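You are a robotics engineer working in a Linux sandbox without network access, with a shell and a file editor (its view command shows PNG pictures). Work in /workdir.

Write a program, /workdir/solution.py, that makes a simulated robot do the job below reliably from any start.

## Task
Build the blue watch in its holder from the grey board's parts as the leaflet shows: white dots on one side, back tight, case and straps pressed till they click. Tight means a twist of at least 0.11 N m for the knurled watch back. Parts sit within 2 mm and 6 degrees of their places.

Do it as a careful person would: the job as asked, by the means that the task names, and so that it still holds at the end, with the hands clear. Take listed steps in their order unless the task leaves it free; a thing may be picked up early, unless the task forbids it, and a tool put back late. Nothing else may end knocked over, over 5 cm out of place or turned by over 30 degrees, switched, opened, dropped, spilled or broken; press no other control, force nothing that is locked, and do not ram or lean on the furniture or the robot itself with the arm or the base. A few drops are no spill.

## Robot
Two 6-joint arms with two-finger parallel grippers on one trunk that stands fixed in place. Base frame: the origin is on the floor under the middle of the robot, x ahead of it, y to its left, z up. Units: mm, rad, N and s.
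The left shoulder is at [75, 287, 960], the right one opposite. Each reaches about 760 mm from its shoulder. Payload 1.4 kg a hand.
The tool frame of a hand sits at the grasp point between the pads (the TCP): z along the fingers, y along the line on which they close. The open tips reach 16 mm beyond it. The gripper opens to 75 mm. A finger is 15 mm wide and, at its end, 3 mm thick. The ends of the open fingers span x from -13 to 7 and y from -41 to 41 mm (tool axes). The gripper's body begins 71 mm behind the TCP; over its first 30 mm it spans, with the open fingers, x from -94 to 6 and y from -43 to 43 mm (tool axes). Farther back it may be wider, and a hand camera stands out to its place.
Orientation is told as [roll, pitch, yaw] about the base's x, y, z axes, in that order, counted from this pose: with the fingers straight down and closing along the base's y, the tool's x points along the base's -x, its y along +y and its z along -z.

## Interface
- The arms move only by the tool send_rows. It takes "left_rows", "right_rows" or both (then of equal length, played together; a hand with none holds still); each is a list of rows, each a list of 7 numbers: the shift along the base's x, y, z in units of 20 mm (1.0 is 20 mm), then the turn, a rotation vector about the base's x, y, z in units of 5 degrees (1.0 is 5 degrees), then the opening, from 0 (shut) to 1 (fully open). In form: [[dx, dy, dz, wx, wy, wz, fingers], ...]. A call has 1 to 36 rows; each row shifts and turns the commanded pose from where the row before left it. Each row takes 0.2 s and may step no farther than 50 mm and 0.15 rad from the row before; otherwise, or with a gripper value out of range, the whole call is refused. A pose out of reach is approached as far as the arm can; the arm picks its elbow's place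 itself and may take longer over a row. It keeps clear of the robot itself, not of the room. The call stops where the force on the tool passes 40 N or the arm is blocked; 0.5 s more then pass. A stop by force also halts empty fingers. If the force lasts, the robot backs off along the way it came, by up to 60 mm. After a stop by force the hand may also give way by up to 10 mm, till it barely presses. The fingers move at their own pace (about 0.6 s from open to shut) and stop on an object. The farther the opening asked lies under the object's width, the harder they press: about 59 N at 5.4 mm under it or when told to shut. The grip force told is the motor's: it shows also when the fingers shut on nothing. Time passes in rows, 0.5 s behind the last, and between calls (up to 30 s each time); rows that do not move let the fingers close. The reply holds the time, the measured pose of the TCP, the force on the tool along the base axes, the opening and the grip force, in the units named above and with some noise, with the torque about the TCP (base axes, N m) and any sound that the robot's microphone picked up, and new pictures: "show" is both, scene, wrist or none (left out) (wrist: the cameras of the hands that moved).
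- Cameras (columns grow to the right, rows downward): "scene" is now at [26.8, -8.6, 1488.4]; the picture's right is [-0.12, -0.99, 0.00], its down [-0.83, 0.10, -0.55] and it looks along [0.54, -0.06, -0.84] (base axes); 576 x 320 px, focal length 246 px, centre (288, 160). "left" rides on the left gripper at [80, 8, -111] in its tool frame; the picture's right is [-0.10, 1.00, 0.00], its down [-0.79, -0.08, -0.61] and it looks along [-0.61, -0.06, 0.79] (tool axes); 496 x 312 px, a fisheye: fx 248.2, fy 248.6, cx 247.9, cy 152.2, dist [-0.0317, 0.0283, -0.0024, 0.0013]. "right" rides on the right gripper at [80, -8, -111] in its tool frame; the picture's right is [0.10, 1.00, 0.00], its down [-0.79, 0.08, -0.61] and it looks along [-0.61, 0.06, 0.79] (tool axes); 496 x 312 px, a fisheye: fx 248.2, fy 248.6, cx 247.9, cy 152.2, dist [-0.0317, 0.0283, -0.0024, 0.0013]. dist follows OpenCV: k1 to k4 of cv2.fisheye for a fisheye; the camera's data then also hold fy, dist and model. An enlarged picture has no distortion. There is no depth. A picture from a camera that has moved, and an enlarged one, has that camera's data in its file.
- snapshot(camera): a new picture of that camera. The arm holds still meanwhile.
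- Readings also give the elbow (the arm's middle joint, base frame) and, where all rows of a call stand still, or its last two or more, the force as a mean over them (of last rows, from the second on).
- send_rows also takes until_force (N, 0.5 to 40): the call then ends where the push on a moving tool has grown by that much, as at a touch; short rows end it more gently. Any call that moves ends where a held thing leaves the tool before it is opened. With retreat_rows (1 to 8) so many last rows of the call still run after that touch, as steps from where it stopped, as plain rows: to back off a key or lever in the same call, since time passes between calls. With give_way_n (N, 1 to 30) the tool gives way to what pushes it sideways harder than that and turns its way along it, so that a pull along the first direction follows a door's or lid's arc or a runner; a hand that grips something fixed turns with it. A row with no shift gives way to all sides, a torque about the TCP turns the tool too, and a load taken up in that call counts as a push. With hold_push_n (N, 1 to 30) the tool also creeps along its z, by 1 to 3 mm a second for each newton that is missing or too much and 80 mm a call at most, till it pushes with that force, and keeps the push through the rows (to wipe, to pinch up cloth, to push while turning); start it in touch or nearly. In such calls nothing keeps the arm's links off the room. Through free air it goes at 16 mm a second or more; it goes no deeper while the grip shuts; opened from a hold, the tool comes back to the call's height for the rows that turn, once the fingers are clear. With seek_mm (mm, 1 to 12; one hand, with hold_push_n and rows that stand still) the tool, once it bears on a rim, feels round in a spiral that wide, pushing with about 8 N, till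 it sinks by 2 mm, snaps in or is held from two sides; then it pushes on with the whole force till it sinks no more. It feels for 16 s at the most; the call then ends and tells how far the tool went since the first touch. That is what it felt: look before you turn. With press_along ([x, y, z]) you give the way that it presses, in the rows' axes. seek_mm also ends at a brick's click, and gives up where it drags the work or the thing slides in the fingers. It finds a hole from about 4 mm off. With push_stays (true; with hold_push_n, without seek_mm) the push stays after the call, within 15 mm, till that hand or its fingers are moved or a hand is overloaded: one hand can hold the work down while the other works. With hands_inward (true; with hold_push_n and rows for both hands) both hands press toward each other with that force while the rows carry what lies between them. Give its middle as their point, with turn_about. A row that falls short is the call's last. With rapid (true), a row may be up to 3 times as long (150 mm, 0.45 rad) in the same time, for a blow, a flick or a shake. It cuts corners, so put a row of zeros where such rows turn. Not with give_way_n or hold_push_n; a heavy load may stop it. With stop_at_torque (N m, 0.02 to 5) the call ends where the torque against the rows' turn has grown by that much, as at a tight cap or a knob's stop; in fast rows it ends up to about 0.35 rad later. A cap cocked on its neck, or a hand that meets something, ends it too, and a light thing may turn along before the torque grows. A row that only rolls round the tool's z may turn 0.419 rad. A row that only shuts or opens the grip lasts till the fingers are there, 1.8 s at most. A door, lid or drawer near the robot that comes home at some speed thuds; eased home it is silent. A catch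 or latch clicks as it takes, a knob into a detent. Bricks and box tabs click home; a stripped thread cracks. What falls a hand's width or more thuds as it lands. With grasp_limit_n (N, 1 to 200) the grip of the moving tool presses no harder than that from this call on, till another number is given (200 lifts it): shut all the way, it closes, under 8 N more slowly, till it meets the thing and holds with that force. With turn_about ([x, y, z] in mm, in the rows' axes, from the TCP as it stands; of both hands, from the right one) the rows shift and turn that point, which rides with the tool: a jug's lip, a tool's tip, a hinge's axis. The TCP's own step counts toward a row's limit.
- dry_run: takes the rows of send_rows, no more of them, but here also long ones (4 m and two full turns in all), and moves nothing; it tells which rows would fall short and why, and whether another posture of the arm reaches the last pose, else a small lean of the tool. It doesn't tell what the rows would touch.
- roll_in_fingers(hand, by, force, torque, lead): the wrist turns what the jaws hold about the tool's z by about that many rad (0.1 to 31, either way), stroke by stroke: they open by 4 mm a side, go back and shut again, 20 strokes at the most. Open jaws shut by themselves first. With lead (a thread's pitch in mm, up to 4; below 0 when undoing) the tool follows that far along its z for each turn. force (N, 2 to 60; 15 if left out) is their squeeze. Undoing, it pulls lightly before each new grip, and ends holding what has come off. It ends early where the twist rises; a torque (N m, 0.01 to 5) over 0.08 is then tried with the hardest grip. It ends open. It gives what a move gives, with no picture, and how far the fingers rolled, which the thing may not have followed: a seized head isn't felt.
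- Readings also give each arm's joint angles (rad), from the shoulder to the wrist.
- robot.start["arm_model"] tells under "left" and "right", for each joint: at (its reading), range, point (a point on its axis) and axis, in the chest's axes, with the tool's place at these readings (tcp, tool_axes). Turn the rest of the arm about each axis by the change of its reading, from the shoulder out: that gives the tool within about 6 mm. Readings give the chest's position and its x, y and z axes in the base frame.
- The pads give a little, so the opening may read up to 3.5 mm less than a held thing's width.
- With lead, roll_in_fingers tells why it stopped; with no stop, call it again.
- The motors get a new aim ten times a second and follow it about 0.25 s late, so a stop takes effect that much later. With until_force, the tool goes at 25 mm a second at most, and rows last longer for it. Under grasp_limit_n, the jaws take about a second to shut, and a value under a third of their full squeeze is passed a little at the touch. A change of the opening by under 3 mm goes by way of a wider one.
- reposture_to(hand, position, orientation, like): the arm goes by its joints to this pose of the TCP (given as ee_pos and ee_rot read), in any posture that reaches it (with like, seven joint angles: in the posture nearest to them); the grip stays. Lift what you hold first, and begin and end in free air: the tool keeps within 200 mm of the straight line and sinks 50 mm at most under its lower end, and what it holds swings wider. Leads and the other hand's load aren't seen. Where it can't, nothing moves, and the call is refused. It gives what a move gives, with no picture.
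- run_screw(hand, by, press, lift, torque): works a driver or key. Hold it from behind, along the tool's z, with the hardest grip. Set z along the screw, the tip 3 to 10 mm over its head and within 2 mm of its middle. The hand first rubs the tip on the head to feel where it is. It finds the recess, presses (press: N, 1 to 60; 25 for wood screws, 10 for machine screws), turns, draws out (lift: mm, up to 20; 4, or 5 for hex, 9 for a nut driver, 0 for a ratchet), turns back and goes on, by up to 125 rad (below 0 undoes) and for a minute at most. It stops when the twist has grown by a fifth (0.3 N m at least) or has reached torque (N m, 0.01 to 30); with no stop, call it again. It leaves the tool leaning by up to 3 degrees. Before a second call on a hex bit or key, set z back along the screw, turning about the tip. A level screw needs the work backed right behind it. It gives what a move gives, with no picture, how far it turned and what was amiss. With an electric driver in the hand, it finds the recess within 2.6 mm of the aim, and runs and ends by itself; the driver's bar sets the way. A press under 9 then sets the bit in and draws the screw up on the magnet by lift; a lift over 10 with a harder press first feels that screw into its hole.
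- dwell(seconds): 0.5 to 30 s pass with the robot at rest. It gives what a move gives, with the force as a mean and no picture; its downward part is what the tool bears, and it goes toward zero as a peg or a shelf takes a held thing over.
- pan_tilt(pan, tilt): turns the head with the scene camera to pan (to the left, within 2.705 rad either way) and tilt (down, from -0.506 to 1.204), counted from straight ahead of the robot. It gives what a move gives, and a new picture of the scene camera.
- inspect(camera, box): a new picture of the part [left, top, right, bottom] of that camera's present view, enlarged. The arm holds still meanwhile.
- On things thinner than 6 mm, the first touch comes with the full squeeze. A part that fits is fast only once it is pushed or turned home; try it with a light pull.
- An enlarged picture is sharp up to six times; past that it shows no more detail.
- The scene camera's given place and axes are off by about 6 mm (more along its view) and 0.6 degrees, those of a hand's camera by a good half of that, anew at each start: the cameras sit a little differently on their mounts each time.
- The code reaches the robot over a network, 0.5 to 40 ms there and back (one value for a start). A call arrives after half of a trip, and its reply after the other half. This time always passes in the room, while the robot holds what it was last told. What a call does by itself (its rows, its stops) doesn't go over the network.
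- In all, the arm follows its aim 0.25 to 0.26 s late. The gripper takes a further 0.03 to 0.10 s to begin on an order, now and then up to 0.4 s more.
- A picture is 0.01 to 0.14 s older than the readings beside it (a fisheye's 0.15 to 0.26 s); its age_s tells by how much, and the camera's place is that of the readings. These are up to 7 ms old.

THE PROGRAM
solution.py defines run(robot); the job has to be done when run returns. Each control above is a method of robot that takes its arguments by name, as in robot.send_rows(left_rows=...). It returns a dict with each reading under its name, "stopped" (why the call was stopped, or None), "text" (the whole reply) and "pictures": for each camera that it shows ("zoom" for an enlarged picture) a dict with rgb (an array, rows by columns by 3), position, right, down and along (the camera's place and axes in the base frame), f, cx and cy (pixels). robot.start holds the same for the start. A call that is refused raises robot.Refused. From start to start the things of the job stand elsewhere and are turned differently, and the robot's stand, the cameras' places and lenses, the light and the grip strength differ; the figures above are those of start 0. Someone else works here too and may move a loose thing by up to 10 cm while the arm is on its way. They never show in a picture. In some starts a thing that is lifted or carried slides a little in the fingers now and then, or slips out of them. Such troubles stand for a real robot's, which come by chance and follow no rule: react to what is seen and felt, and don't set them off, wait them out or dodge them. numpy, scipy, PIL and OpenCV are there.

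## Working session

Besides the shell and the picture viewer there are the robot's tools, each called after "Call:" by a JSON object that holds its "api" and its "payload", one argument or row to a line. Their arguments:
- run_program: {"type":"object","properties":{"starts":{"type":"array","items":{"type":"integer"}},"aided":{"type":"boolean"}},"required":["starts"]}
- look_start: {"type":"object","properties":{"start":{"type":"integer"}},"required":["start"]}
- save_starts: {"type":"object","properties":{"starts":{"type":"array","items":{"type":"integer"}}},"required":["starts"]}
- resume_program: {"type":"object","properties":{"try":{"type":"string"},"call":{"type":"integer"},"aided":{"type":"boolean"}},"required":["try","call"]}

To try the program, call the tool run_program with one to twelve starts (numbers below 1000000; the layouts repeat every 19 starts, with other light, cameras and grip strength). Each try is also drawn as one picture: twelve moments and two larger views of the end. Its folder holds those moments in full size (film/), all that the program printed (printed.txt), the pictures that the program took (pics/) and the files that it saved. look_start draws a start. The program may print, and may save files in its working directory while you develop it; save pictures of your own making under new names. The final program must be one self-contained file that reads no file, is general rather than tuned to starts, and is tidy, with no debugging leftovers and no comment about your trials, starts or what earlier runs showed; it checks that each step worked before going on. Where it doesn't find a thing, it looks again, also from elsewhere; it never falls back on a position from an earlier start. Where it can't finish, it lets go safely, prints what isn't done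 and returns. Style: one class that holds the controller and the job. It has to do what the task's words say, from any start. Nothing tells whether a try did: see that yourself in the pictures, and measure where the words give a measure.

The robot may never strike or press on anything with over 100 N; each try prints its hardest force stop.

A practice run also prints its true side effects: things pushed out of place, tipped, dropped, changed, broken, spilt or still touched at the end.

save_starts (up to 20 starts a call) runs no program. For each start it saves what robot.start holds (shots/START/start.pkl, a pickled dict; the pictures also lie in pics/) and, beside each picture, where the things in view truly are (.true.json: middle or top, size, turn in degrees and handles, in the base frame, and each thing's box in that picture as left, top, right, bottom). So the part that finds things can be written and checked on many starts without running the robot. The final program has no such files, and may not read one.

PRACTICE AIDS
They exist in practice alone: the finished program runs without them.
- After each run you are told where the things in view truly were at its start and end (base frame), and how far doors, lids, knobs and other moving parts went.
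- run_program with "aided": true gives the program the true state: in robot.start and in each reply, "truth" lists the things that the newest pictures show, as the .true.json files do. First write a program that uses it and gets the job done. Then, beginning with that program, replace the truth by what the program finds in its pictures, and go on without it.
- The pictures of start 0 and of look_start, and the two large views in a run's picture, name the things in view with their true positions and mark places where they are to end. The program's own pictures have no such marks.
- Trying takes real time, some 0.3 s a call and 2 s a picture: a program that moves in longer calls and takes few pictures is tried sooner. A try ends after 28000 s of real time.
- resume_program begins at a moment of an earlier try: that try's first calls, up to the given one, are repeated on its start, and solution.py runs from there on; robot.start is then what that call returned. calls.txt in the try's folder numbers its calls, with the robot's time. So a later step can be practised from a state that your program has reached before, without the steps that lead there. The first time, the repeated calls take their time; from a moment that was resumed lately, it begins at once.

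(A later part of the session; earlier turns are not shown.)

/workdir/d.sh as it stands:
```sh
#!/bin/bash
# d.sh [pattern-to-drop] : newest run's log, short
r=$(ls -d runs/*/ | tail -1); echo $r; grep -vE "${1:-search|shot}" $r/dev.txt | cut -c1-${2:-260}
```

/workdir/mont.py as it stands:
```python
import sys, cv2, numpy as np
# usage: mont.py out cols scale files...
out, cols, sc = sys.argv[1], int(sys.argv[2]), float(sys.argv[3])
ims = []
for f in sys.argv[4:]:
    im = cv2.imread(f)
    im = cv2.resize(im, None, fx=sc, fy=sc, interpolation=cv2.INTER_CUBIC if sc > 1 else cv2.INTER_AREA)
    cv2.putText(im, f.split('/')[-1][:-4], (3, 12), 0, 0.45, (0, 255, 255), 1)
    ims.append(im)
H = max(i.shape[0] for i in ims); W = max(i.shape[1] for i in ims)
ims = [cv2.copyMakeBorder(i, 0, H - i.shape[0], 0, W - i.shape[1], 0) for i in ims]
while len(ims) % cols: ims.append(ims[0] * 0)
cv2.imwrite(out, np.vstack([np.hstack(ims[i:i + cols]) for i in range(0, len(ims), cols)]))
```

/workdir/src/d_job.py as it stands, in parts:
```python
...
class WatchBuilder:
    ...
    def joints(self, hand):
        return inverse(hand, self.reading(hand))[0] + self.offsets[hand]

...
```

```bash
cd /workdir && ./d.sh "search|shot|plan|moved in" 190 | sed -n '/drop_in display/,$p'
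```

```text
drop_in display @call 231 t=337.7
  seen [-2.23 -2.06 23.09  0.78 -0.12 -0.02] case [ 0.02 -0.24  0.03] rpy[0. 0. 0.]
  settle True in 3: miss [-0.15 -0.72  0.44 -0.39  0.23 -0.15] F 1.8
  seen [-0.35  0.97 12.22  0.38  0.68 -0.23] case [-0.14 -0.2   0.04] rpy[-0.  -0.  -0.2]
  settle True in 11: miss [ 0.06  0.16 -0.15  0.17 -0.95  0.63] F 2.4
  seen [-0.29  0.86 12.08  0.05  0.84 -0.57] case [ 0.29 -0.09 -0.01] rpy[ 0.   0.  -0.1]
  settle False in 12: miss [ 0.13 -0.6  -0.05  0.2  -0.96  1.03] F 3.3
  seen [-0.17  0.6  12.04 -0.02  1.07 -1.19] case [ 0.4  -0.36 -0.03] rpy[0. 0. 0.]
  settle False in 12: miss [ 0.36 -0.15  0.19  0.2  -0.98  0.56] F 1.2
  seen [-0.06  0.63 12.14 -0.27  1.02 -0.93] case [ 0.26 -0.5  -0.01] rpy[0.  0.  0.4]
  settle True in 3: miss [ 0.05  0.18  0.08  0.32 -0.92  0.35] F 3.8
  seen [ 0.11  0.71 12.2  -0.26  0.4  -0.22] case [ 0.14 -0.55  0.  ] rpy[0.  0.  0.6]
  settle True in 5: miss [-0.01 -0.3  -0.2   0.31 -0.42  0.45] F 2.9
  seen [ 0.15  0.7  12.32 -0.33  0.17 -0.35] case [ 0.15 -0.56 -0.01] rpy[0.  0.  0.6]
  settle True in 6: miss [ 0.09 -0.07 -0.16  0.84 -0.3   0.41] F 1.1
  seen [ 0.06 -0.12 12.28 -0.65  0.39 -0.81] case [-0.03 -0.75 -0.02] rpy[0. 0. 1.]
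  release [409.89 157.41 809.76] rpy[-0.6  0.4  0.1] F 1.1
examine display @call 296 t=400.4
  seen  case [ 0.42 -0.15  0.07] rpy[-0.  -0.1  0. ]
  seen  case [ 0.42 -0.25 -0.03] rpy[0.1 0.  0.1]
  RESULT True [ 0.2  0.3  0.5  0.3 -0.6 -4.1] true (304, [411.0, 160.0, 802.0], -94.0, 0)
take left ring @call 304 t=412.1
  settle True in 5: miss [-0.36  0.12 -0.75 -0.19  0.47 -0.2 ] F 0.0
  settle True in 2: miss [-0.3   0.26  0.09 -0.15  0.51 -0.25] F 0.2
  held [ 0.8   0.   16.94] rpy[179.5  -0.   90. ] w 33.6 51.2 tool [438.85 -42.98 846.49] rpy[   0.1    0.5 -149.5] true (322, [444.0, -41.0, 833.0], -90.0, 0)
drop_in ring @call 322 t=434.7
  seen [-1.18 -1.83 22.54  0.24  0.67 -0.27] case [ 0.35 -0.32  0.08] rpy[-0.   0.   0.1]
  settle True in 2: miss [-0.42  0.07 -1.15 -0.31  0.03 -0.08] F 0.8
  seen [ 0.28 -0.05  9.8   0.14 -0.3   0.08] case [ 0.34 -0.23 -0.  ] rpy[ 0.  0. -0.]
  release [410.49 158.   811.44] rpy[ 0.1 -0.3 -0.1] F 0.8
examine ring @call 330 t=444.8
  seen  case [ 0.47 -0.18 -0.09] rpy[-0.  -0.1 -0.1]
  seen  case [ 0.39 -0.29 -0.06] rpy[0.1 0.  0. ]
  RESULT True [-0.  -0.   0.2  0.   0.1 -0. ] true (338, [410.0, 160.0, 804.0], -30.0, 0)
take left back @call 338 t=456.4
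  settle True in 4: miss [-0.62  0.63 -0.32  0.22  0.4   0.07] F -0.2
  settle True in 2: miss [ 0.13  0.59 -0.4   0.22  0.4   0.18] F 0.3
  held [ 6.71  0.   19.18] rpy[-154.4   -0.3   90. ] w 40.5 50.7 tool [ 436.75 -119.51  844.41] rpy[  0.4 -26.  -45.2] true (354, [444.0, -117.0, 827.0], -90.0, 0)
drop_in back @call 354 t=477.6
  seen [-4.69 -2.33 17.49 -0.41  0.41 -0.28] case [ 0.43 -0.22 -0.07] rpy[ 0.   0.  -0.1]
  settle True in 3: miss [-0.17  0.82  1.35 -0.28  0.04 -0.22] F 0.2
  seen [ 0.6  -0.1   4.35  0.29 -0.01  0.28] case [ 0.45 -0.17 -0.02] rpy[ 0.  -0.  -0.2]
  settle False in 12: miss [-0.78 -1.03 -0.08 -0.36  0.22  1.48] F 0.2
  seen [ 0.27  0.19  3.87  0.27 -0.15 -1.34] case [ 0.46 -0.2   0.  ] rpy[ 0.   0.  -0.2]
  release [410.59 158.26 809.96] rpy[ 0.3 -0.1 -1.7] F 0.2
examine back @call 375 t=500.5
  seen  case [ 0.4  -0.21 -0.06] rpy[-0.  -0.  -0.1]
  seen  case [ 0.34 -0.24 -0.03] rpy[0. 0. 0.]
  RESULT True [ 0.1 -0.1  1.  -0.2 -0.3 -0. ] true (382, [410.0, 160.0, 811.0], -137.0, 0)
screw @call 382 t=511.6
  seen  case [ 0.36 -0.32 -0.03] rpy[0.  0.  0.1]
  settle True in 17: miss [ 0.44 -0.4  -0.24 -0.02  0.02 -0.12] F 0.5
  call 404 roll_in_fingers t=594.2 stopped: None {'fingers rolled': '3.002', 'strokes': '3'} [1.0, -0.6, -0.1]
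  seen  case [-0.03  0.58 -0.06] rpy[0.  0.  0.5]
  settle True in 2: miss [-0.51 -0.12 -0.69 -0.03  0.39 -0.02] F -0.4
  call 410 roll_in_fingers t=624.8 stopped: None {'fingers rolled': '3.002', 'strokes': '3'} [-0.4, -1.1, 0.2]
  seen  case [-0.01  0.5  -0.03] rpy[ 0.   0.  -0.9]
  settle True in 9: miss [-0.14  0.01 -0.39 -0.06  0.18 -0.02] F 0.8
  call 425 roll_in_fingers t=672.2 stopped: None {'fingers rolled': '3.002', 'strokes': '3'} [1.4, -0.5, -0.2]
  seen  case [ 0.07  0.49 -0.05] rpy[ 0.   0.  -0.5]
  settle True in 6: miss [ 0.47  0.19 -0.8   0.01 -0.32  0.12] F -0.2
  call 436 roll_in_fingers t=714.2 stopped: the grip shut on nothing {'fingers rolled': '0.541', 'strokes': '2'} [1.0, -0.4, 0.1]
  seen  case [-0.03  0.56 -0.05] rpy[ 0.   0.  -0.8]
  settle True in 8: miss [ 0.3  -0.05 -0.17 -0.36  0.3  -0.07] F 0.0
  call 451 roll_in_fingers t=744.4 stopped: the twist at the wrist rose to the torque asked for {'fingers rolled': '0.017', 'strokes': '2'} [0.1, 0.0, -0.1]
  seen  case [-0.12  0.03 -0.03] rpy[0.  0.  0.7]
  settle True in 11: miss [ 0.34 -0.04  0.51 -0.24 -0.26 -0.02] F 0.7
  call 465 roll_in_fingers t=770.3 stopped: the twist at the wrist rose to the torque asked for {'fingers rolled': '0.087', 'strokes': '2'} [-0.7, -0.4, -0.2]
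take right buckle strap @call 468 t=780.3
  settle True in 3: miss [-0.34 -0.27  0.85  0.54 -0.33 -0.  ] F 0.6
  settle True in 2: miss [-0.38 -0.89 -0.69  0.39  0.09  0.  ] F 0.1
  held [-31.26   0.    20.53] rpy[175.6  -0.1 -90.2] w 17.8 51.2 tool [ 445.23 -196.63  842.15] rpy[ 0.  -4.4 90.5] true (486, [443.0, -200.0, 828.0], -90.0, 3)
put_down @call 486 t=806.8
  release [343.41 117.   788.57] rpy[ 1.3  0.5 -0.2] F 3.5
take left buckle strap @call 505 t=837.3
  settle True in 1: miss [ 0.72  0.11 -1.81 -0.14 -0.14  0.01] F 0.1
  settle True in 2: miss [-0.46  0.8  -0.22 -0.03 -0.01  0.01] F 0.8
  held [ 3.51  0.   16.78] rpy[179.6   0.   90. ] w 19.0 50.7 tool [341.61 111.14 843.24] rpy[  0.2   0.3 -91.2] true (519, [342.0, 83.0, 828.0], -91.0, 0)
drop_in buckle strap @call 519 t=856.4
  seen [-0.56 -1.36 23.85  0.52  0.89 -0.09] case [ 0.19 -0.09  0.17] rpy[-0.   0.1  0.8]
  settle True in 2: miss [ 0.27 -0.05  1.46 -0.31  0.2  -0.03] F 0.6
  seen [-0.28  1.7   5.38  1.52 -0.03  0.24] case [ 0.33 -0.27  0.25] rpy[-0.   0.   0.4]
  settle True in 10: miss [ 0.15  0.14  1.15 -0.65 -0.3   0.74] F -1.3
  seen [-0.05  0.51  4.93  0.82  0.59 -0.57] case [ 0.27 -0.84  0.21] rpy[0.  0.1 0.2]
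  settle True in 4: miss [-0.27  0.01 -0.04 -0.73 -0.05 -0.86] F 0.8
  seen [ 0.37 -0.32  6.15  0.39  0.4   0.73] case [ 0.33 -0.88  0.26] rpy[-0.   0.1  0.2]
  settle True in 1: miss [-0.05 -0.2   0.52 -0.45 -0.49 -0.62] F 0.0
  seen [ 0.04 -0.12  6.17  0.32  0.73  0.7 ] case [ 0.36 -0.89  0.25] rpy[-0.   0.1  0.2]
  release [410.29 125.22 808.96] rpy[0.3 0.8 0.7] F 0.0
examine buckle strap @call 545 t=882.3
  seen  case [ 0.05 -0.63  0.09] rpy[-0.  -0.1 -0.4]
  seen  case [ 0.22 -0.75  0.09] rpy[0.  0.1 0.3]
  RESULT True [-0.3  0.1  1.6  0.8 -0.5  1.5] true (552, [411.0, 93.0, 807.0], -89.0, 0)
press buckle strap 1.5 28.0 @call 552 t=892.8
  seen  case [ 0.21 -0.9   0.19] rpy[-0.   0.1  0.1]
  settle True in 2: miss [-0.51  0.28 -2.15 -0.08 -0.23 -0.03] F 1.2
  seen  case [ 0.23 -0.88  0.19] rpy[-0.   0.1  0.2]
  call 563 send_rows t=906.9 stopped: None {'heard': 'snap'} [-1.2, 1.0, 3.4]
  seen  case [ 0.2  -0.76  0.16] rpy[-0.   0.1  0.1]
  clicked True F [-0.5, 0.3, 4.0] tip [ 0.52 -2.56  6.11] rpy[ -0.5   0.4 -89.8]
take right holed strap @call 570 t=918.1
  settle True in 2: miss [ 0.26 -0.77  1.08  1.    0.36  0.  ] F 0.1
  settle True in 13: miss [-0.9  -0.05 -0.42 -0.04 -0.11  0.27] F 0.2
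  held [-36.41   0.    33.02] rpy[159.9  -0.  -90.1] w 17.7 51.0 tool [ 391.96 -154.53  838.59] rpy[  0.5 -19.9  89.9] true (593, [391.0, -153.0, 826.0], 89.0, 2)
put_down @call 593 t=949.4
  release [342.29 184.15 791.87] rpy[-0.8 -0.6 -0.2] F 4.1
take left holed strap @call 608 t=975.7
  settle True in 2: miss [-0.16  0.18 -0.54 -0.65 -0.42 -0.05] F 0.8
  settle True in 1: miss [ 0.98 -0.15 -0.52 -0.74 -0.81  0.07] F -0.3
  held [-2.54  0.   17.18] rpy[179.3   0.5 -90.1] w 18.7 51.3 tool [345.65 184.81 841.62] rpy[ 0.7 -0.7 89.1] true (623, [341.0, 141.0, 825.0], 89.0, 0)
drop_in holed strap @call 623 t=999.2
  seen [-1.14  1.85 25.11  0.47 -0.46  0.34] case [ 0.26 -0.74 -0.02] rpy[ 0.   0.  -0.1]
  settle True in 2: miss [ 0.27 -0.87  0.72 -0.32  0.09  0.18] F 2.9
  seen [-0.37  1.22  7.14 -0.11  0.12 -0.2 ] case [ 0.26 -0.91  0.03] rpy[-0.  0. -0.]
  settle False in 12: miss [ 0.3  -0.36 -0.52  0.34 -0.16  0.09] F 2.0
  seen [-0.21  1.15  7.23 -0.26  0.17 -0.14] case [ 0.32 -1.09  0.01] rpy[ 0.   0.  -0.1]
  settle False in 12: miss [ 0.46 -0.39 -0.52  0.52 -0.28 -0.03] F 4.0
  seen [-0.42  1.05  7.2  -0.41 -0.04  0.11] case [ 0.35 -1.03 -0.03] rpy[ 0.   0.  -0.1]
  settle False in 12: miss [-0.3  -0.9  -0.11  1.07 -0.14  0.81] F 4.2
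  seen [ 0.38  1.25  6.97 -1.01  0.02 -0.85] case [ 0.27 -1.01 -0.04] rpy[ 0.   0.  -0.1]
  settle False in 12: miss [-0.1  -1.05 -0.24  1.47 -0.23  0.34] F 5.0
  seen [ 0.26  1.34  7.04 -1.45  0.2  -0.4 ] case [ 0.3  -1.13 -0.04] rpy[ 0.1  0.  -0.1]
  settle True in 12: miss [-0.06 -0.08  0.    1.79 -0.43 -0.45] F 4.2
  seen [ 0.18  0.8   7.12 -1.4   0.46  0.5 ] case [ 0.24 -1.15 -0.03] rpy[ 0.   0.  -0.1]
  settle False in 12: miss [-0.19 -0.64 -0.44  1.28 -0.71 -0.33] F 5.5
  seen [ 0.14  0.87  7.05 -1.36  0.71  0.4 ] case [ 0.29 -1.27 -0.04] rpy[ 0.1  0.  -0.2]
  settle False in 12: miss [-0.32 -0.64 -0.32  1.51 -0.76 -0.28] F 5.2
  seen [ 0.29  0.88  7.   -1.42  0.84  0.27] case [ 0.37 -1.33 -0.04] rpy[ 0.   0.  -0.2]
  settle False in 12: miss [-0.16 -0.53 -0.38  1.63 -0.92 -0.21] F 4.6
  seen [ 0.2   0.83  7.02 -1.42  0.82  0.15] case [ 0.38 -1.33 -0.04] rpy[ 0.   0.  -0.1]
  settle False in 12: miss [ 0.41 -0.32 -0.28  1.71 -0.39 -0.2 ] F 6.6
  seen [-0.3   0.71  7.1  -1.35  0.45  0.22] case [ 0.34 -1.33 -0.04] rpy[ 0.   0.  -0.2]
  settle False in 12: miss [ 0.34 -0.48 -0.29  1.48 -0.55  0.06] F 5.5
  seen [-0.3   0.65  7.06 -1.31  0.5  -0.1 ] case [ 0.32 -1.29 -0.04] rpy[ 0.   0.  -0.1]
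  settle False in 12: miss [ 0.15 -0.39 -0.12  1.57 -0.6   0.16] F 5.7
  seen [-0.16  0.68  7.07 -1.32  0.58 -0.06] case [ 0.3  -1.29 -0.04] rpy[ 0.   0.  -0.1]
  settle False in 2: miss [ 0.07 -0.76 -0.36  1.42 -0.61  0.06] F 7.3
  seen [-0.1   0.69  7.03 -1.31  0.5  -0.09] case [ 0.22 -1.27 -0.04] rpy[ 0.   0.  -0.1]
  seen [-0.08  0.72  7.03 -1.24  0.47 -0.1 ] case [ 0.19 -1.26 -0.03] rpy[ 0.   0.  -0.2]
```

```bash
cd /workdir && ./d.sh "shot|plan|moved in" 170 | sed -n '/take left display/,/examine display/p' | cut -c1-150 | head -30;  ./d.sh "shot|plan|moved in" 170 | sed -n '/take right holed/,$p' | cut -c1-150 | head -30; cat runs/030_start2/dev.txt | grep -E "fingers|offsets"
```

```text
take left display @call 219 t=321.2
   [32] search display n=35 r=25 score 1.98 [336.68  76.18 782.87] rpy[ 1.   0.7 44.9] moved [-5.87 -5.82  2.87] 1.3s
   [33] search display n=3 r=8 score 2.01 [336.65  75.35 778.94] rpy[ 0.9  0.7 44.9] moved [-0.03 -0.83 -1.06] 0.5s
  settle True in 2: miss [ 0.39 -0.53  0.48  0.2  -0.67 -0.32] F -0.1
  settle True in 1: miss [-0.6   0.15  0.65  0.45 -0.37 -0.32] F 0.3
  held [ 0.93  0.   16.56] rpy[-179.9    0.5   90.3] w 33.6 51.1 tool [337.69  75.07 842.27] rpy[ -0.4  -0.3 -44.8] true (231, [339.0, 79.0, 828.0], -
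drop_in display @call 231 t=337.7
   [34] search holder n=3 r=15 score 2.24 [410.48 160.53 780.16] rpy[ 0.1  0.4 -0.1] moved [ 0.62  2.24 -1.22] 0.7s
   [34] search display n=1 r=2.5 score 1.56 [407.65 155.99 820.61] rpy[ 0.8 -0.1 -0.1] moved [0.07 0.08 0.06] 0.1s
  seen [-2.23 -2.06 23.09  0.78 -0.12 -0.02] case [ 0.02 -0.24  0.03] rpy[0. 0. 0.]
  settle True in 3: miss [-0.15 -0.72  0.44 -0.39  0.23 -0.15] F 1.8
   [35] search holder n=1 r=5 score 2.19 [410.31 157.99 780.98] rpy[-0.1  0.1 -0.1] moved [ 0.45 -0.3  -0.41] 0.4s
   [35] search display n=1 r=2.5 score 1.58 [409.37 159.06 809.75] rpy[ 0.4  0.7 -0.5] moved [-0.16  0.06  0.16] 0.0s
  seen [-0.35  0.97 12.22  0.38  0.68 -0.23] case [-0.14 -0.2   0.04] rpy[-0.  -0.  -0.2]
  settle True in 11: miss [ 0.06  0.16 -0.15  0.17 -0.95  0.63] F 2.4
   [36] search holder n=1 r=5 score 2.19 [409.69 157.13 781.6 ] rpy[-0.1 -0.  -0.2] moved [-0.17 -1.15  0.21] 0.5s
   [36] search display n=1 r=2.5 score 1.60 [409.86 159.05 809.55] rpy[ 0.1  0.8 -0.9] moved [ 0.03  0.02 -0.02] 0.1s
  seen [-0.29  0.86 12.08  0.05  0.84 -0.57] case [ 0.29 -0.09 -0.01] rpy[ 0.   0.  -0.1]
  settle False in 12: miss [ 0.13 -0.6  -0.05  0.2  -0.96  1.03] F 3.3
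   [37] search holder n=1 r=5 score 2.21 [409.87 158.55 781.47] rpy[-0.  -0.1 -0.1] moved [0.01 0.27 0.08] 0.5s
   [37] search display n=1 r=2.5 score 1.57 [410.1  158.51 809.5 ] rpy[ 0.   1.1 -1.3] moved [ 0.01  0.01 -0.04] 0.1s
  seen [-0.17  0.6  12.04 -0.02  1.07 -1.19] case [ 0.4  -0.36 -0.03] rpy[0. 0. 0.]
  settle False in 12: miss [ 0.36 -0.15  0.19  0.2  -0.98  0.56] F 1.2
   [38] search holder n=1 r=5 score 2.18 [409.71 157.99 781.24] rpy[ 0.   0.  -0.2] moved [-0.15 -0.3  -0.15] 0.5s
   [38] search display n=1 r=2.5 score 1.59 [410.06 158.41 809.62] rpy[-0.2  1.  -0.7] moved [0.   0.04 0.1 ] 0.1s
  seen [-0.06  0.63 12.14 -0.27  1.02 -0.93] case [ 0.26 -0.5  -0.01] rpy[0.  0.  0.4]
  settle True in 3: miss [ 0.05  0.18  0.08  0.32 -0.92  0.35] F 3.8
   [39] search holder n=1 r=5 score 2.08 [409.86 157.49 781.24] rpy[-0.   0.1 -0.3] moved [-0.   -0.8  -0.15] 0.5s
   [39] search display n=1 r=2.5 score 1.50 [410.11 158.44 809.69] rpy[-0.2  0.4  0.2] moved [0.07 0.05 0.04] 0.0s
  seen [ 0.11  0.71 12.2  -0.26  0.4  -0.22] case [ 0.14 -0.55  0.  ] rpy[0.  0.  0.6]
take right holed strap @call 570 t=918.1
   [78] search holed strap n=35 r=25 score 2.15 [ 390.76 -104.74  789.99] rpy[-1.9  0.9  0.8] moved [-3.45 -3.6  -3.4 ] 1.1s
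   [79] search holed strap n=3 r=8 score 2.11 [ 392.82 -107.43  794.34] rpy[-1.5  0.6  0.4] moved [ 2.06 -2.69  0.94] 0.3s
  settle True in 2: miss [ 0.26 -0.77  1.08  1.    0.36  0.  ] F 0.1
  settle True in 13: miss [-0.9  -0.05 -0.42 -0.04 -0.11  0.27] F 0.2
  held [-36.41   0.    33.02] rpy[159.9  -0.  -90.1] w 17.7 51.0 tool [ 391.96 -154.53  838.59] rpy[  0.5 -19.9  89.9] true (593, [391.0, -153.0, 826.
put_down @call 593 t=949.4
   [80] search holed strap n=1 r=2.5 score 1.81 [341.73 182.27 811.69] rpy[-2.  -0.1  0. ] moved [-0.19 -2.13  2.4 ] 0.1s
  release [342.29 184.15 791.87] rpy[-0.8 -0.6 -0.2] F 4.1
take left holed strap @call 608 t=975.7
   [81] search holed strap n=35 r=25 score 2.13 [343.6  186.47 785.14] rpy[-0.3  0.5 -0.8] moved [1.32 2.32 5.14] 3.1s
   [82] search holed strap n=3 r=8 score 2.17 [344.62 187.75 778.97] rpy[-0.2  0.  -0.8] moved [ 1.02  1.28 -1.03] 0.5s
  settle True in 2: miss [-0.16  0.18 -0.54 -0.65 -0.42 -0.05] F 0.8
  settle True in 1: miss [ 0.98 -0.15 -0.52 -0.74 -0.81  0.07] F -0.3
  held [-2.54  0.   17.18] rpy[179.3   0.5 -90.1] w 18.7 51.3 tool [345.65 184.81 841.62] rpy[ 0.7 -0.7 89.1] true (623, [341.0, 141.0, 825.0], 89.0, 
drop_in holed strap @call 623 t=999.2
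   [83] search holder n=3 r=15 score 2.06 [411.17 158.33 777.94] rpy[-0.2  0.2 -0.3] moved [ 1.31  0.04 -3.45] 1.0s
   [83] search holed strap n=1 r=2.5 score 1.97 [409.12 191.46 827.65] rpy[  -0.5    0.4 -179.9] moved [0.17 2.01 1.28] 0.1s
  seen [-1.14  1.85 25.11  0.47 -0.46  0.34] case [ 0.26 -0.74 -0.02] rpy[ 0.   0.  -0.1]
  settle True in 2: miss [ 0.27 -0.87  0.72 -0.32  0.09  0.18] F 2.9
   [84] search holder n=1 r=5 score 2.07 [410.26 158.47 780.45] rpy[ 0.2 -0.4 -0.1] moved [ 0.4   0.18 -0.94] 0.6s
   [84] search holed strap n=1 r=2.5 score 2.02 [409.84 190.66 809.7 ] rpy[  0.1  -0.1 179.6] moved [0.07 0.25 0.38] 0.1s
  seen [-0.37  1.22  7.14 -0.11  0.12 -0.2 ] case [ 0.26 -0.91  0.03] rpy[-0.  0. -0.]
  settle False in 12: miss [ 0.3  -0.36 -0.52  0.34 -0.16  0.09] F 2.0
   [85] search holder n=1 r=5 score 2.05 [409.77 157.61 781.65] rpy[-0.3 -0.  -0.1] moved [-0.09 -0.68  0.27] 0.5s
   [85] search holed strap n=1 r=2.5 score 1.97 [410.09 190.41 809.78] rpy[  0.2  -0.2 179.6] moved [0.02 0.07 0.1 ] 0.1s
  seen [-0.21  1.15  7.23 -0.26  0.17 -0.14] case [ 0.32 -1.09  0.01] rpy[ 0.   0.  -0.1]
  settle False in 12: miss [ 0.46 -0.39 -0.52  0.52 -0.28 -0.03] F 4.0
   [86] search holder n=1 r=5 score 2.00 [409.63 157.48 781.63] rpy[-0.2  0.2 -0.2] moved [-0.23 -0.8   0.24] 0.6s
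   [86] search holed strap n=1 r=2.5 score 1.99 [409.94 190.36 809.72] rpy[  0.4   0.  179.8] moved [-0.    0.03  0.06] 0.1s
   fingers [-3.63  1.42  3.41] 0.85
  offsets [-0.77  0.85 -0.88  1.08  2.29  0.43] mount [  77.19    9.82 -105.71]
   fingers [ 1.94 -1.45  4.82] 0.84
  offsets [ 1.   -3.12  3.26 -3.89  0.34  1.32] mount [  83.1    -9.6  -105.49]
  call 404 roll_in_fingers t=594.2 stopped: None {'fingers rolled': '3.002', 'strokes': '3'} [1.0, -0.6, -0.1]
  call 410 roll_in_fingers t=624.8 stopped: None {'fingers rolled': '3.002', 'strokes': '3'} [-0.4, -1.1, 0.2]
  call 425 roll_in_fingers t=672.2 stopped: None {'fingers rolled': '3.002', 'strokes': '3'} [1.4, -0.5, -0.2]
  call 436 roll_in_fingers t=714.2 stopped: the grip shut on nothing {'fingers rolled': '0.541', 'strokes': '2'} [1.0, -0.4, 0.1]
  call 451 roll_in_fingers t=744.4 stopped: the twist at the wrist rose to the torque asked for {'fingers rolled': '0.017', 'strokes': '2'} [0.1, 0.0, -0.1]
  call 465 roll_in_fingers t=770.3 stopped: the twist at the wrist rose to the torque asked for {'fingers rolled': '0.087', 'strokes': '2'} [-0.7, -0.4, -0.2]
```

```bash
cd /workdir && awk '$1>=236 && $1<=275' runs/030_start2/joints.txt | column -t; echo; awk '$1>=628 && $1<=680' runs/030_start2/joints.txt | column -t
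```

```text
bash: column: command not found
bash: column: command not found
```

```bash
cd /workdir && cat > j.sh <<'E'
#!/bin/bash
r=${3:-$(ls -d runs/*/ | tail -1)}
awk -v a=$1 -v b=$2 '$1>=a && $1<=b {printf "%d %s cmd", $1,$2; for(i=3;i<=8;i++) printf "%5.0f",$i; printf " got"; for(i=9;i<=14;i++) printf "%4.0f",$i; printf " F"; for(i=15;i<=17;i++) printf "%5.1f",$i; printf "\n"}' $r/joints.txt
E
chmod +x j.sh; ./j.sh 238 266; echo; ./j.sh 628 668
```

```text
238 l cmd    0    5    0    0    0   -2 got  -0   2   6  -6   0   0 F  0.3 -0.1  0.5
239 l cmd    0    2    0   -5    0    0 got   2   3   1  -1   0  -2 F -1.2  0.2  1.8
241 l cmd    0    0    0    0   -3  -14 got  -0   0  -1   1  -2 -14 F -0.5 -0.4  1.6
242 l cmd    0    0    0   -5    0   28 got   2   2  -2   0  -2  14 F -0.2  1.3  1.0
243 l cmd    0    0    0    0   -2  -21 got  -0   0   0   0  -1  -9 F  0.4 -0.9  2.0
244 l cmd    0    0    0    0   -2   -2 got  -0   0   0   0  -2   0 F  0.1 -0.5  1.2
245 l cmd    0    0    0   -2    0   18 got   2   0   0   0  -2   2 F -0.4  1.1  2.1
246 l cmd    0    0    0   -2    0   10 got  -0   0   0  -1   2  10 F -0.4 -0.1  1.8
247 l cmd    0    0    0    0   -2  -13 got  -0   0   0   0  -2  -1 F -1.0  1.2  1.5
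248 l cmd    0    0    0    0   -2   -7 got  -0   0   0   0   2  -2 F -0.3 -0.5  3.2
249 l cmd    0    0    0    0   -2   -3 got  -0   0   0   0  -2  -2 F -1.3 -1.0  1.6
250 l cmd    0    0    0    0   -2   -4 got  -0   0   0   0   0   0 F -1.2 -0.1  3.4
251 l cmd    0    0    0    0   -2   -4 got  -0   0   0   1  -2  -9 F -1.5  0.3  2.4
253 l cmd    0    0    0   -4    0   26 got  -0   0   0  -1   4  14 F  0.0 -0.8  2.3
254 l cmd    0    0    0    0   -3  -21 got   1   0   0   1  -7 -15 F -1.0 -0.1  2.3
255 l cmd    0    0    0   -2   -3   12 got  -0   0   0   0   0   5 F -0.8  0.2  1.9
256 l cmd    0    0    0    0   -2  -16 got  -0   0   0   0   0  -4 F -0.6  0.3  3.2
257 l cmd    0    0    0    0   -2   -6 got  -0   0   0   0  -2  -7 F -0.6  0.2  2.9
258 l cmd    0    0    0   -2    0   23 got  -1   0   0   0   2   6 F -0.5  1.7  2.2
259 l cmd    0    0    0   -2    0    5 got  -0   0   0   0   0   0 F -0.4  0.1  2.4
260 l cmd    0    0    0   -2    0   13 got  -0   0   0  -1   2  15 F -0.2 -0.7  2.4
261 l cmd    0    0    0    0   -2  -15 got  -0   0   0   0   0   0 F -0.4 -0.7  2.4
262 l cmd    0    0    0    0   -2  -11 got  -4   0   0   0  -2  -5 F -0.7 -0.1  1.2
263 l cmd    0    0    0    0   10  -10 got   4   0   0   1   2  -9 F -1.9  0.7  1.4
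264 l cmd    0    0    0    0   -8   -8 got  -0   0   0   0  -4  -8 F -0.7  0.4  3.3
266 l cmd    0    0    0   -2    0   26 got  -0   0   0   0   0   5 F -0.2  0.8  1.9

628 l cmd    0   49   17  -51  -10   -4 got   2  40  21 -56  -5  -7 F -1.9 -0.1  2.4
629 l cmd    0   -8    0    0   -3    0 got  -2   0   0   0   0  -2 F  0.1  0.1  2.9
631 l cmd    0    0    0    0   -4  -23 got  -0   0   0   2  -2 -14 F -0.3  0.3  2.9
632 l cmd    0    0    0   -6    0   42 got  -0   0   0  -3   0  23 F -0.8  0.1  3.1
633 l cmd    0    0    0    0   -2  -28 got  -0   0   0   1   0 -13 F -0.5  1.1  2.0
634 l cmd    0    0    0    0   -3  -14 got  -0   0   0   2  -2 -12 F -1.3  0.2  3.0
635 l cmd    0    0    0   -5    0   42 got  -2   0   0  -3   4  30 F  1.0  0.5  3.4
636 l cmd    0    0    0    0   -2  -25 got   2   0   0   1  -2 -11 F -0.7  0.5  2.2
637 l cmd    0    0    0    0   -2  -13 got   3   0   0   2  -4 -24 F -1.2  0.4  3.6
638 l cmd    0    0    0   -2   -4   19 got  -1   0   0   0   0  12 F -1.2  0.9  2.7
639 l cmd    0    0    0   -2   -2    8 got  -2   0   0  -2   2   5 F -1.1  0.5  3.1
640 l cmd    0    0    0    0   -2  -14 got  -0   0   0   0   0  -1 F  1.7 -0.7  3.1
641 l cmd    0    0    0   -2    0   19 got  -2   0   0  -1   0  10 F -0.7  0.2  2.1
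642 l cmd    0    0    0    0    0  -16 got   2   0   0   0   0  -3 F -0.3  0.8  2.0
644 l cmd    0    0    0    0   -4  -12 got   2   0   0   0  -2  -9 F -1.0  0.4  3.0
645 l cmd    0    0    0    0   -5   -7 got  -2   0   0   1   0  -5 F -1.1  0.7  3.3
646 l cmd    0    0    0    0   -3   -4 got   2   0   0   2  -1  -9 F -1.7  0.6  1.7
647 l cmd    0    0    0   -2   -2   26 got  -0   0   0  -2  -2  12 F -1.2  0.7  3.4
648 l cmd    0    0    0    0   -3  -16 got  -0  -1   2  -1   0  -7 F  0.4  0.7  3.9
649 l cmd    0    0    0   -2   -2   23 got  -0   1   0   0   0  16 F -0.4  0.8  3.0
650 l cmd    0    0    0    0   -3  -20 got  -0   0   0   0  -2  -9 F -1.0  1.7  4.2
651 l cmd    0    0    0    0   -2   -9 got  -0   0  -2   1   0  -7 F -1.6  1.2  2.6
652 l cmd    0    0    0   -3    0   30 got  -0   0   2  -3   2  19 F  1.1  1.7  3.7
653 l cmd    0    0    0    0   -2  -17 got  -0   0   0   2  -2  -8 F -0.7  0.2  2.1
654 l cmd    0    0    0   -2    0   19 got  -2   0   0  -2   2  10 F  0.7  1.4  3.5
655 l cmd    0    0    0   -2    0    5 got  -0   0   0   0   0   0 F -0.3  0.7  4.0
657 l cmd    0    0    0    0   -3  -24 got   2  -1   0   0  -4  -9 F  1.0  1.3  3.8
658 l cmd    0    0    0    0   -3  -10 got   1   0   0   0   0  -8 F -0.4  0.7  3.2
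659 l cmd    0    0    0    0   -4   -4 got  -0   1  -2   2  -1  -7 F -0.8  2.0  2.7
660 l cmd    0    0    0   -2   -2   21 got  -1  -1   2  -2   1  12 F  0.4  1.4  4.2
661 l cmd    0    0    0    0   -3  -12 got   1   0   0   0  -5  -5 F -0.1  3.0  3.5
662 l cmd    0    0    0    0   -2   -3 got  -0   0   0   0   0   0 F  0.0  2.0  5.0
663 l cmd    0    0    0    0   -2   -2 got   2   0   0   2  -3  -6 F  0.0  0.9  4.2
664 l cmd    0    0    0   -2   -2   18 got   2   0   0  -2   0   4 F  1.3  2.2  5.3
665 l cmd    0    0    0    0   -3  -10 got  -2   0   0   0   0   0 F -1.8  2.3  3.7
666 l cmd    0    0    0    0   -2   -2 got   2   0   0   0   0   0 F  0.1  1.6  4.2
667 l cmd    0    0    0    0   -2   -2 got  -0   0   0   0   0   0 F -0.6  1.4  4.3
668 l cmd    0    0    0    0   -2   -2 got  -0   0   0   0   0  -4 F -1.2  2.6  4.2
```

```bash
cd /workdir && ./d.sh "shot|plan|moved in|search" 170 | sed -n '/drop_in bezel/,/take right display/p' | cut -c1-150; ./j.sh 150 185 | cut -c1-100
```

```text
drop_in bezel @call 44 t=71.2
  seen [ 1.26 -1.41 19.5  -2.01  1.72 -0.22] case [0. 0. 0.] rpy[0. 0. 0.]
  settle True in 2: miss [-1.06 -0.22 -0.99 -0.08  0.17  0.06] F -0.2
  seen [ 1.55  2.36  7.03  0.04 -0.31  0.12] case [0. 0. 0.] rpy[0. 0. 0.]
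  settle True in 4: miss [ 0.06  0.56  0.87  0.91  0.12 -0.35] F 0.1
  seen [-0.01 -0.62  4.42 -0.7  -0.1   0.34] case [0. 0. 0.] rpy[0. 0. 0.]
  release [409.85 157.67 799.25] rpy[-0.7 -0.1  0.2] F 0.1
examine bezel @call 58 t=86.7
  seen  case [0. 0. 0.] rpy[0. 0. 0.]
  seen  case [0. 0. 0.] rpy[0. 0. 0.]
  RESULT True [ 0.  -0.2  0.7  0.1  0.2 -0. ] true (66, [410.0, 160.0, 798.0], -135.0, 0)
take right case @call 71 t=109.8
  settle True in 1: miss [ 0.78  0.76  0.24  0.14 -0.69 -0.3 ] F -0.7
  settle True in 7: miss [-0.16 -0.51 -0.25 -0.08 -0.56  0.1 ] F 0.2
  held [ 1.22  0.   22.78] rpy[-179.6    0.2  -50.1] w 39.0 50.9 tool [ 482.89 -366.83  840.58] rpy[ 0.6  0.2 60.8] true (88, [476.0, -374.0, 824.0], 
put_down @call 88 t=134.2
  release [341.8   61.64 783.09] rpy[-0.  -0.4 15.1] F 2.0
take left case @call 104 t=165.1
  settle True in 2: miss [-1.03  0.3   0.83 -0.19 -0.65 -0.18] F 0.3
  settle True in 3: miss [-0.92  0.39 -0.68  0.05 -0.41 -0.4 ] F 0.2
  held [ 0.4   0.   23.12] rpy[179.8   0.5  90.4] w 39.1 50.7 tool [333.49  58.73 842.56] rpy[ -0.5   0.1 -73.3] true (118, [335.0, 63.0, 825.0], -74.
drop_in case @call 118 t=184.6
  seen [-2.62 -1.78 17.52  0.61 -0.28 -0.48] case [0. 0. 0.] rpy[0. 0. 0.]
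  settle True in 4: miss [-0.64  0.49  1.05 -0.02  0.03  0.08] F -0.2
  seen [ 0.97 -0.4   5.33  0.26  0.08 -0.12] case [0. 0. 0.] rpy[0. 0. 0.]
  settle True in 11: miss [ 0.03  0.04  0.41 -0.37 -0.54  0.4 ] F -0.1
  seen [-0.2   0.78  5.44  0.44  0.65 -0.34] case [0. 0. 0.] rpy[0. 0. 0.]
  settle True in 5: miss [ 0.09  0.06  0.82 -0.09 -0.33 -1.14] F -0.8
  seen [-0.36 -0.69  5.27  0.04  0.36  1.07] case [0. 0. 0.] rpy[0. 0. 0.]
  settle True in 10: miss [-0.3  -0.21  0.6  -0.29 -0.47 -0.09] F -0.8
  seen [0.55 0.61 5.54 0.35 0.37 0.06] case [0. 0. 0.] rpy[0. 0. 0.]
  settle True in 2: miss [-0.14 -0.29  0.25 -0.3  -0.39 -0.18] F 0.1
  seen [0.3  0.16 5.5  0.2  0.39 0.23] case [0. 0. 0.] rpy[0. 0. 0.]
  release [410.16 158.45 802.03] rpy[0.2 0.4 0.1] F 0.1
examine case @call 161 t=225.9
  seen  case [0. 0. 0.] rpy[0. 0. 0.]
  seen  case [0. 0. 0.] rpy[0. 0. 0.]
  RESULT True [-0.   0.   1.1  0.2 -0.2  0. ] true (168, [410.0, 160.0, 804.0], -90.0, 0)
press case 1.7 28.0 @call 168 t=236.4
  seen  case [ 0.41 -0.34 -0.  ] rpy[ 0.  0. -0.]
  settle True in 1: miss [-1.62  1.09 -4.83 -0.1  -0.68 -0.18] F -0.4
  seen  case [ 0.41 -0.34 -0.  ] rpy[ 0.  0. -0.]
  call 177 send_rows t=247.5 stopped: None {'heard': 'snap'} [-0.8, 0.7, 0.8]
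  seen  case [ 0.41 -0.34 -0.  ] rpy[ 0.  0. -0.]
  clicked True F [-0.5, 1.1, 1.4] tip [ 0.59 -0.46 13.3 ] rpy[ -1.3   0.7 -90. ]
take right display @call 184 t=259.0
150 l cmd    0    0    0    0    2    0 got  -2   0   1  -5  10   4 F  0.6 -1.1 -1.0
151 l cmd    0    0    0    4   -3  -18 got  -0   0   0   4  -1 -11 F  0.1 -0.9 -0.1
152 l cmd    0    0    0    0   -2   10 got  -0   2   0   5   0   0 F -0.4  0.3  0.0
153 l cmd    0    0    0    0   -4  -27 got   2  -2   0  -2  -2 -15 F -0.4 -0.9  0.0
154 l cmd    0    0    0    0   -2   16 got  -0   2   0   0  -4   5 F -0.2 -0.1 -0.9
155 l cmd    0    0    0    0   -2    0 got  -0   0   0   0   0   0 F -0.1  0.2 -0.2
156 l cmd    0    0    0    0   -2    0 got  -0  -2  -1   2   0   0 F -0.4 -0.2 -0.8
158 l cmd    0    0    0    0   -2    2 got  -0   0   0   0   0   0 F -0.2  0.3  0.1
159 l cmd    0    0    0    0   -2    3 got  -0   0   0   0  -1   2 F -0.3  0.5  0.1
162 l cmd    0  -27  -30   57   -0   -0 got  -0 -17 -23  52   0  -1 F  0.4 -0.5 -0.9
163 l cmd   -0   -8  -10    6    0    1 got  -0  -7 -14   7   0   3 F -0.1  0.0 -0.4
164 l cmd   99 -127  188 -155   14 1107 got  87-129 178-141  241112 F  0.5 -1.2 -0.5
166 l cmd  -56   94 -142  117  -93-1153 got -40  78-143 120-101-1150 F -0.5  0.9  0.3
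167 l cmd  -12   14    0    0    6   -2 got -14  14  -4   2   2  -2 F  0.4  0.1 -0.2
169 l cmd  -44   23   -7   -1   86   27 got -44  23  -5   2  84  17 F -1.0 -0.6  0.8
170 l cmd    0   14    0  -12    2    8 got  -0  12   0 -13   1   7 F -0.6  0.9  0.6
172 l cmd    0   17    0  -13    0    2 got  -0  21  -3 -12   0   7 F  0.8  0.5 -0.4
174 l cmd    0    8    0    0    0    0 got  -0   5   0  -3   0   0 F  0.2  0.0  1.5
175 l cmd    0    8    0    0    0    0 got  -0   7  -2   2   0   0 F -1.4  1.0  1.7
176 l cmd    0    8    0    0    0    0 got  -0   4  -2   3   0   0 F -1.9  0.0  1.9
177 l cmd    0    8    0    0    0    0 got  -3   3   0  -2   6   2 F -0.8  0.7  0.8
180 l cmd    0  -25    0    0    0    0 got   1  -2  -2   2   0   0 F  0.1  0.4  0.7
181 l cmd    0  -25    0    0    0    0 got  -0 -12   4  -2  -2   0 F  1.6 -0.8 -0.6
182 l cmd   -0  -68 -110  177   -0    0 got  -0 -66-101 166   0  -2 F -0.4 -0.3 -0.1
183 l cmd 1240 -507  241  125 -118  343 got1227-510 221 129-103 353 F  0.0  0.7  0.1
184 l cmd   10   13   13    0  -12   -7 got   9   0  16   2 -16  -2 F  1.2 -0.7 -0.1
185 r cmd 1258  733 -508  -59  -41 1526 got1253 724-513 -44 -351528 F -0.6 -0.9  0.6
```

```bash
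cd /workdir && ./d.sh "shot|plan|moved in|settle|seen" 170 | sed -n '/take right buckle/,/take right holed/p' | grep strap | cut -c1-150; python3 mont.py /tmp/m.png 3 1.0 runs/030_start2/v/0{71,73,74,77,82,84}.jpg
```

```text
take right buckle strap @call 468 t=780.3
   [63] search buckle strap n=35 r=25 score 1.98 [ 444.05 -164.07  792.82] rpy[-2.   0.6  0.8] moved [ 0.46 -3.83 -0.59] 1.4s
   [64] search buckle strap n=3 r=8 score 1.98 [ 444.31 -164.74  793.66] rpy[-2.2  0.9  0.6] moved [ 0.27 -0.67  0.26] 0.3s
   [65] search buckle strap n=1 r=2.5 score 1.91 [341.95 113.48 809.25] rpy[-1.6  2.2 -0.3] moved [-0.24  0.73  1.29] 0.1s
take left buckle strap @call 505 t=837.3
   [66] search buckle strap n=35 r=25 score 2.01 [340.11 114.99 784.08] rpy[ 1.6  0.9 -1.1] moved [-3.29 -2.01  4.08] 1.9s
   [67] search buckle strap n=3 r=8 score 1.84 [340.68 114.83 779.81] rpy[-0.2  0.5 -1.2] moved [ 0.57 -0.16 -0.19] 0.5s
drop_in buckle strap @call 519 t=856.4
   [68] search buckle strap n=1 r=2.5 score 1.75 [409.88 124.79 826.59] rpy[0.5 0.9 0.6] moved [-0.07 -0.77 -0.46] 0.0s
   [69] search buckle strap n=1 r=2.5 score 1.79 [410.09 127.66 808.18] rpy[1.5 0.  0.5] moved [-0.07  0.05 -0.26] 0.0s
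   [70] search buckle strap n=1 r=2.5 score 1.79 [410.12 125.89 807.67] rpy[ 0.8  0.7 -0.5] moved [ 0.01 -0.31 -0.39] 0.0s
   [71] search buckle strap n=1 r=2.5 score 1.71 [410.58 125.02 808.96] rpy[0.4 0.4 0.7] moved [ 0.03 -0.24 -0.35] 0.0s
   [72] search buckle strap n=1 r=2.5 score 1.72 [410.29 125.22 808.96] rpy[0.3 0.8 0.7] moved [-0.06 -0.08 -0.13] 0.0s
examine buckle strap @call 545 t=882.3
   [73, 74] search buckle strap n=2 r=1.5 score 1.88 [409.87 125.59 804.25] rpy[ 0.8 -0.5  1.6] moved [-0.3   0.14  0.15] 0.2s
   [73, 74] search buckle strap n=27 r=8 score 1.84 [409.85 125.31 804.06] rpy[-0.7 -0.1  1.5] moved [-0.32 -0.14 -3.55] 2.5s
press buckle strap 1.5 28.0 @call 552 t=892.8
take right holed strap @call 570 t=918.1
```

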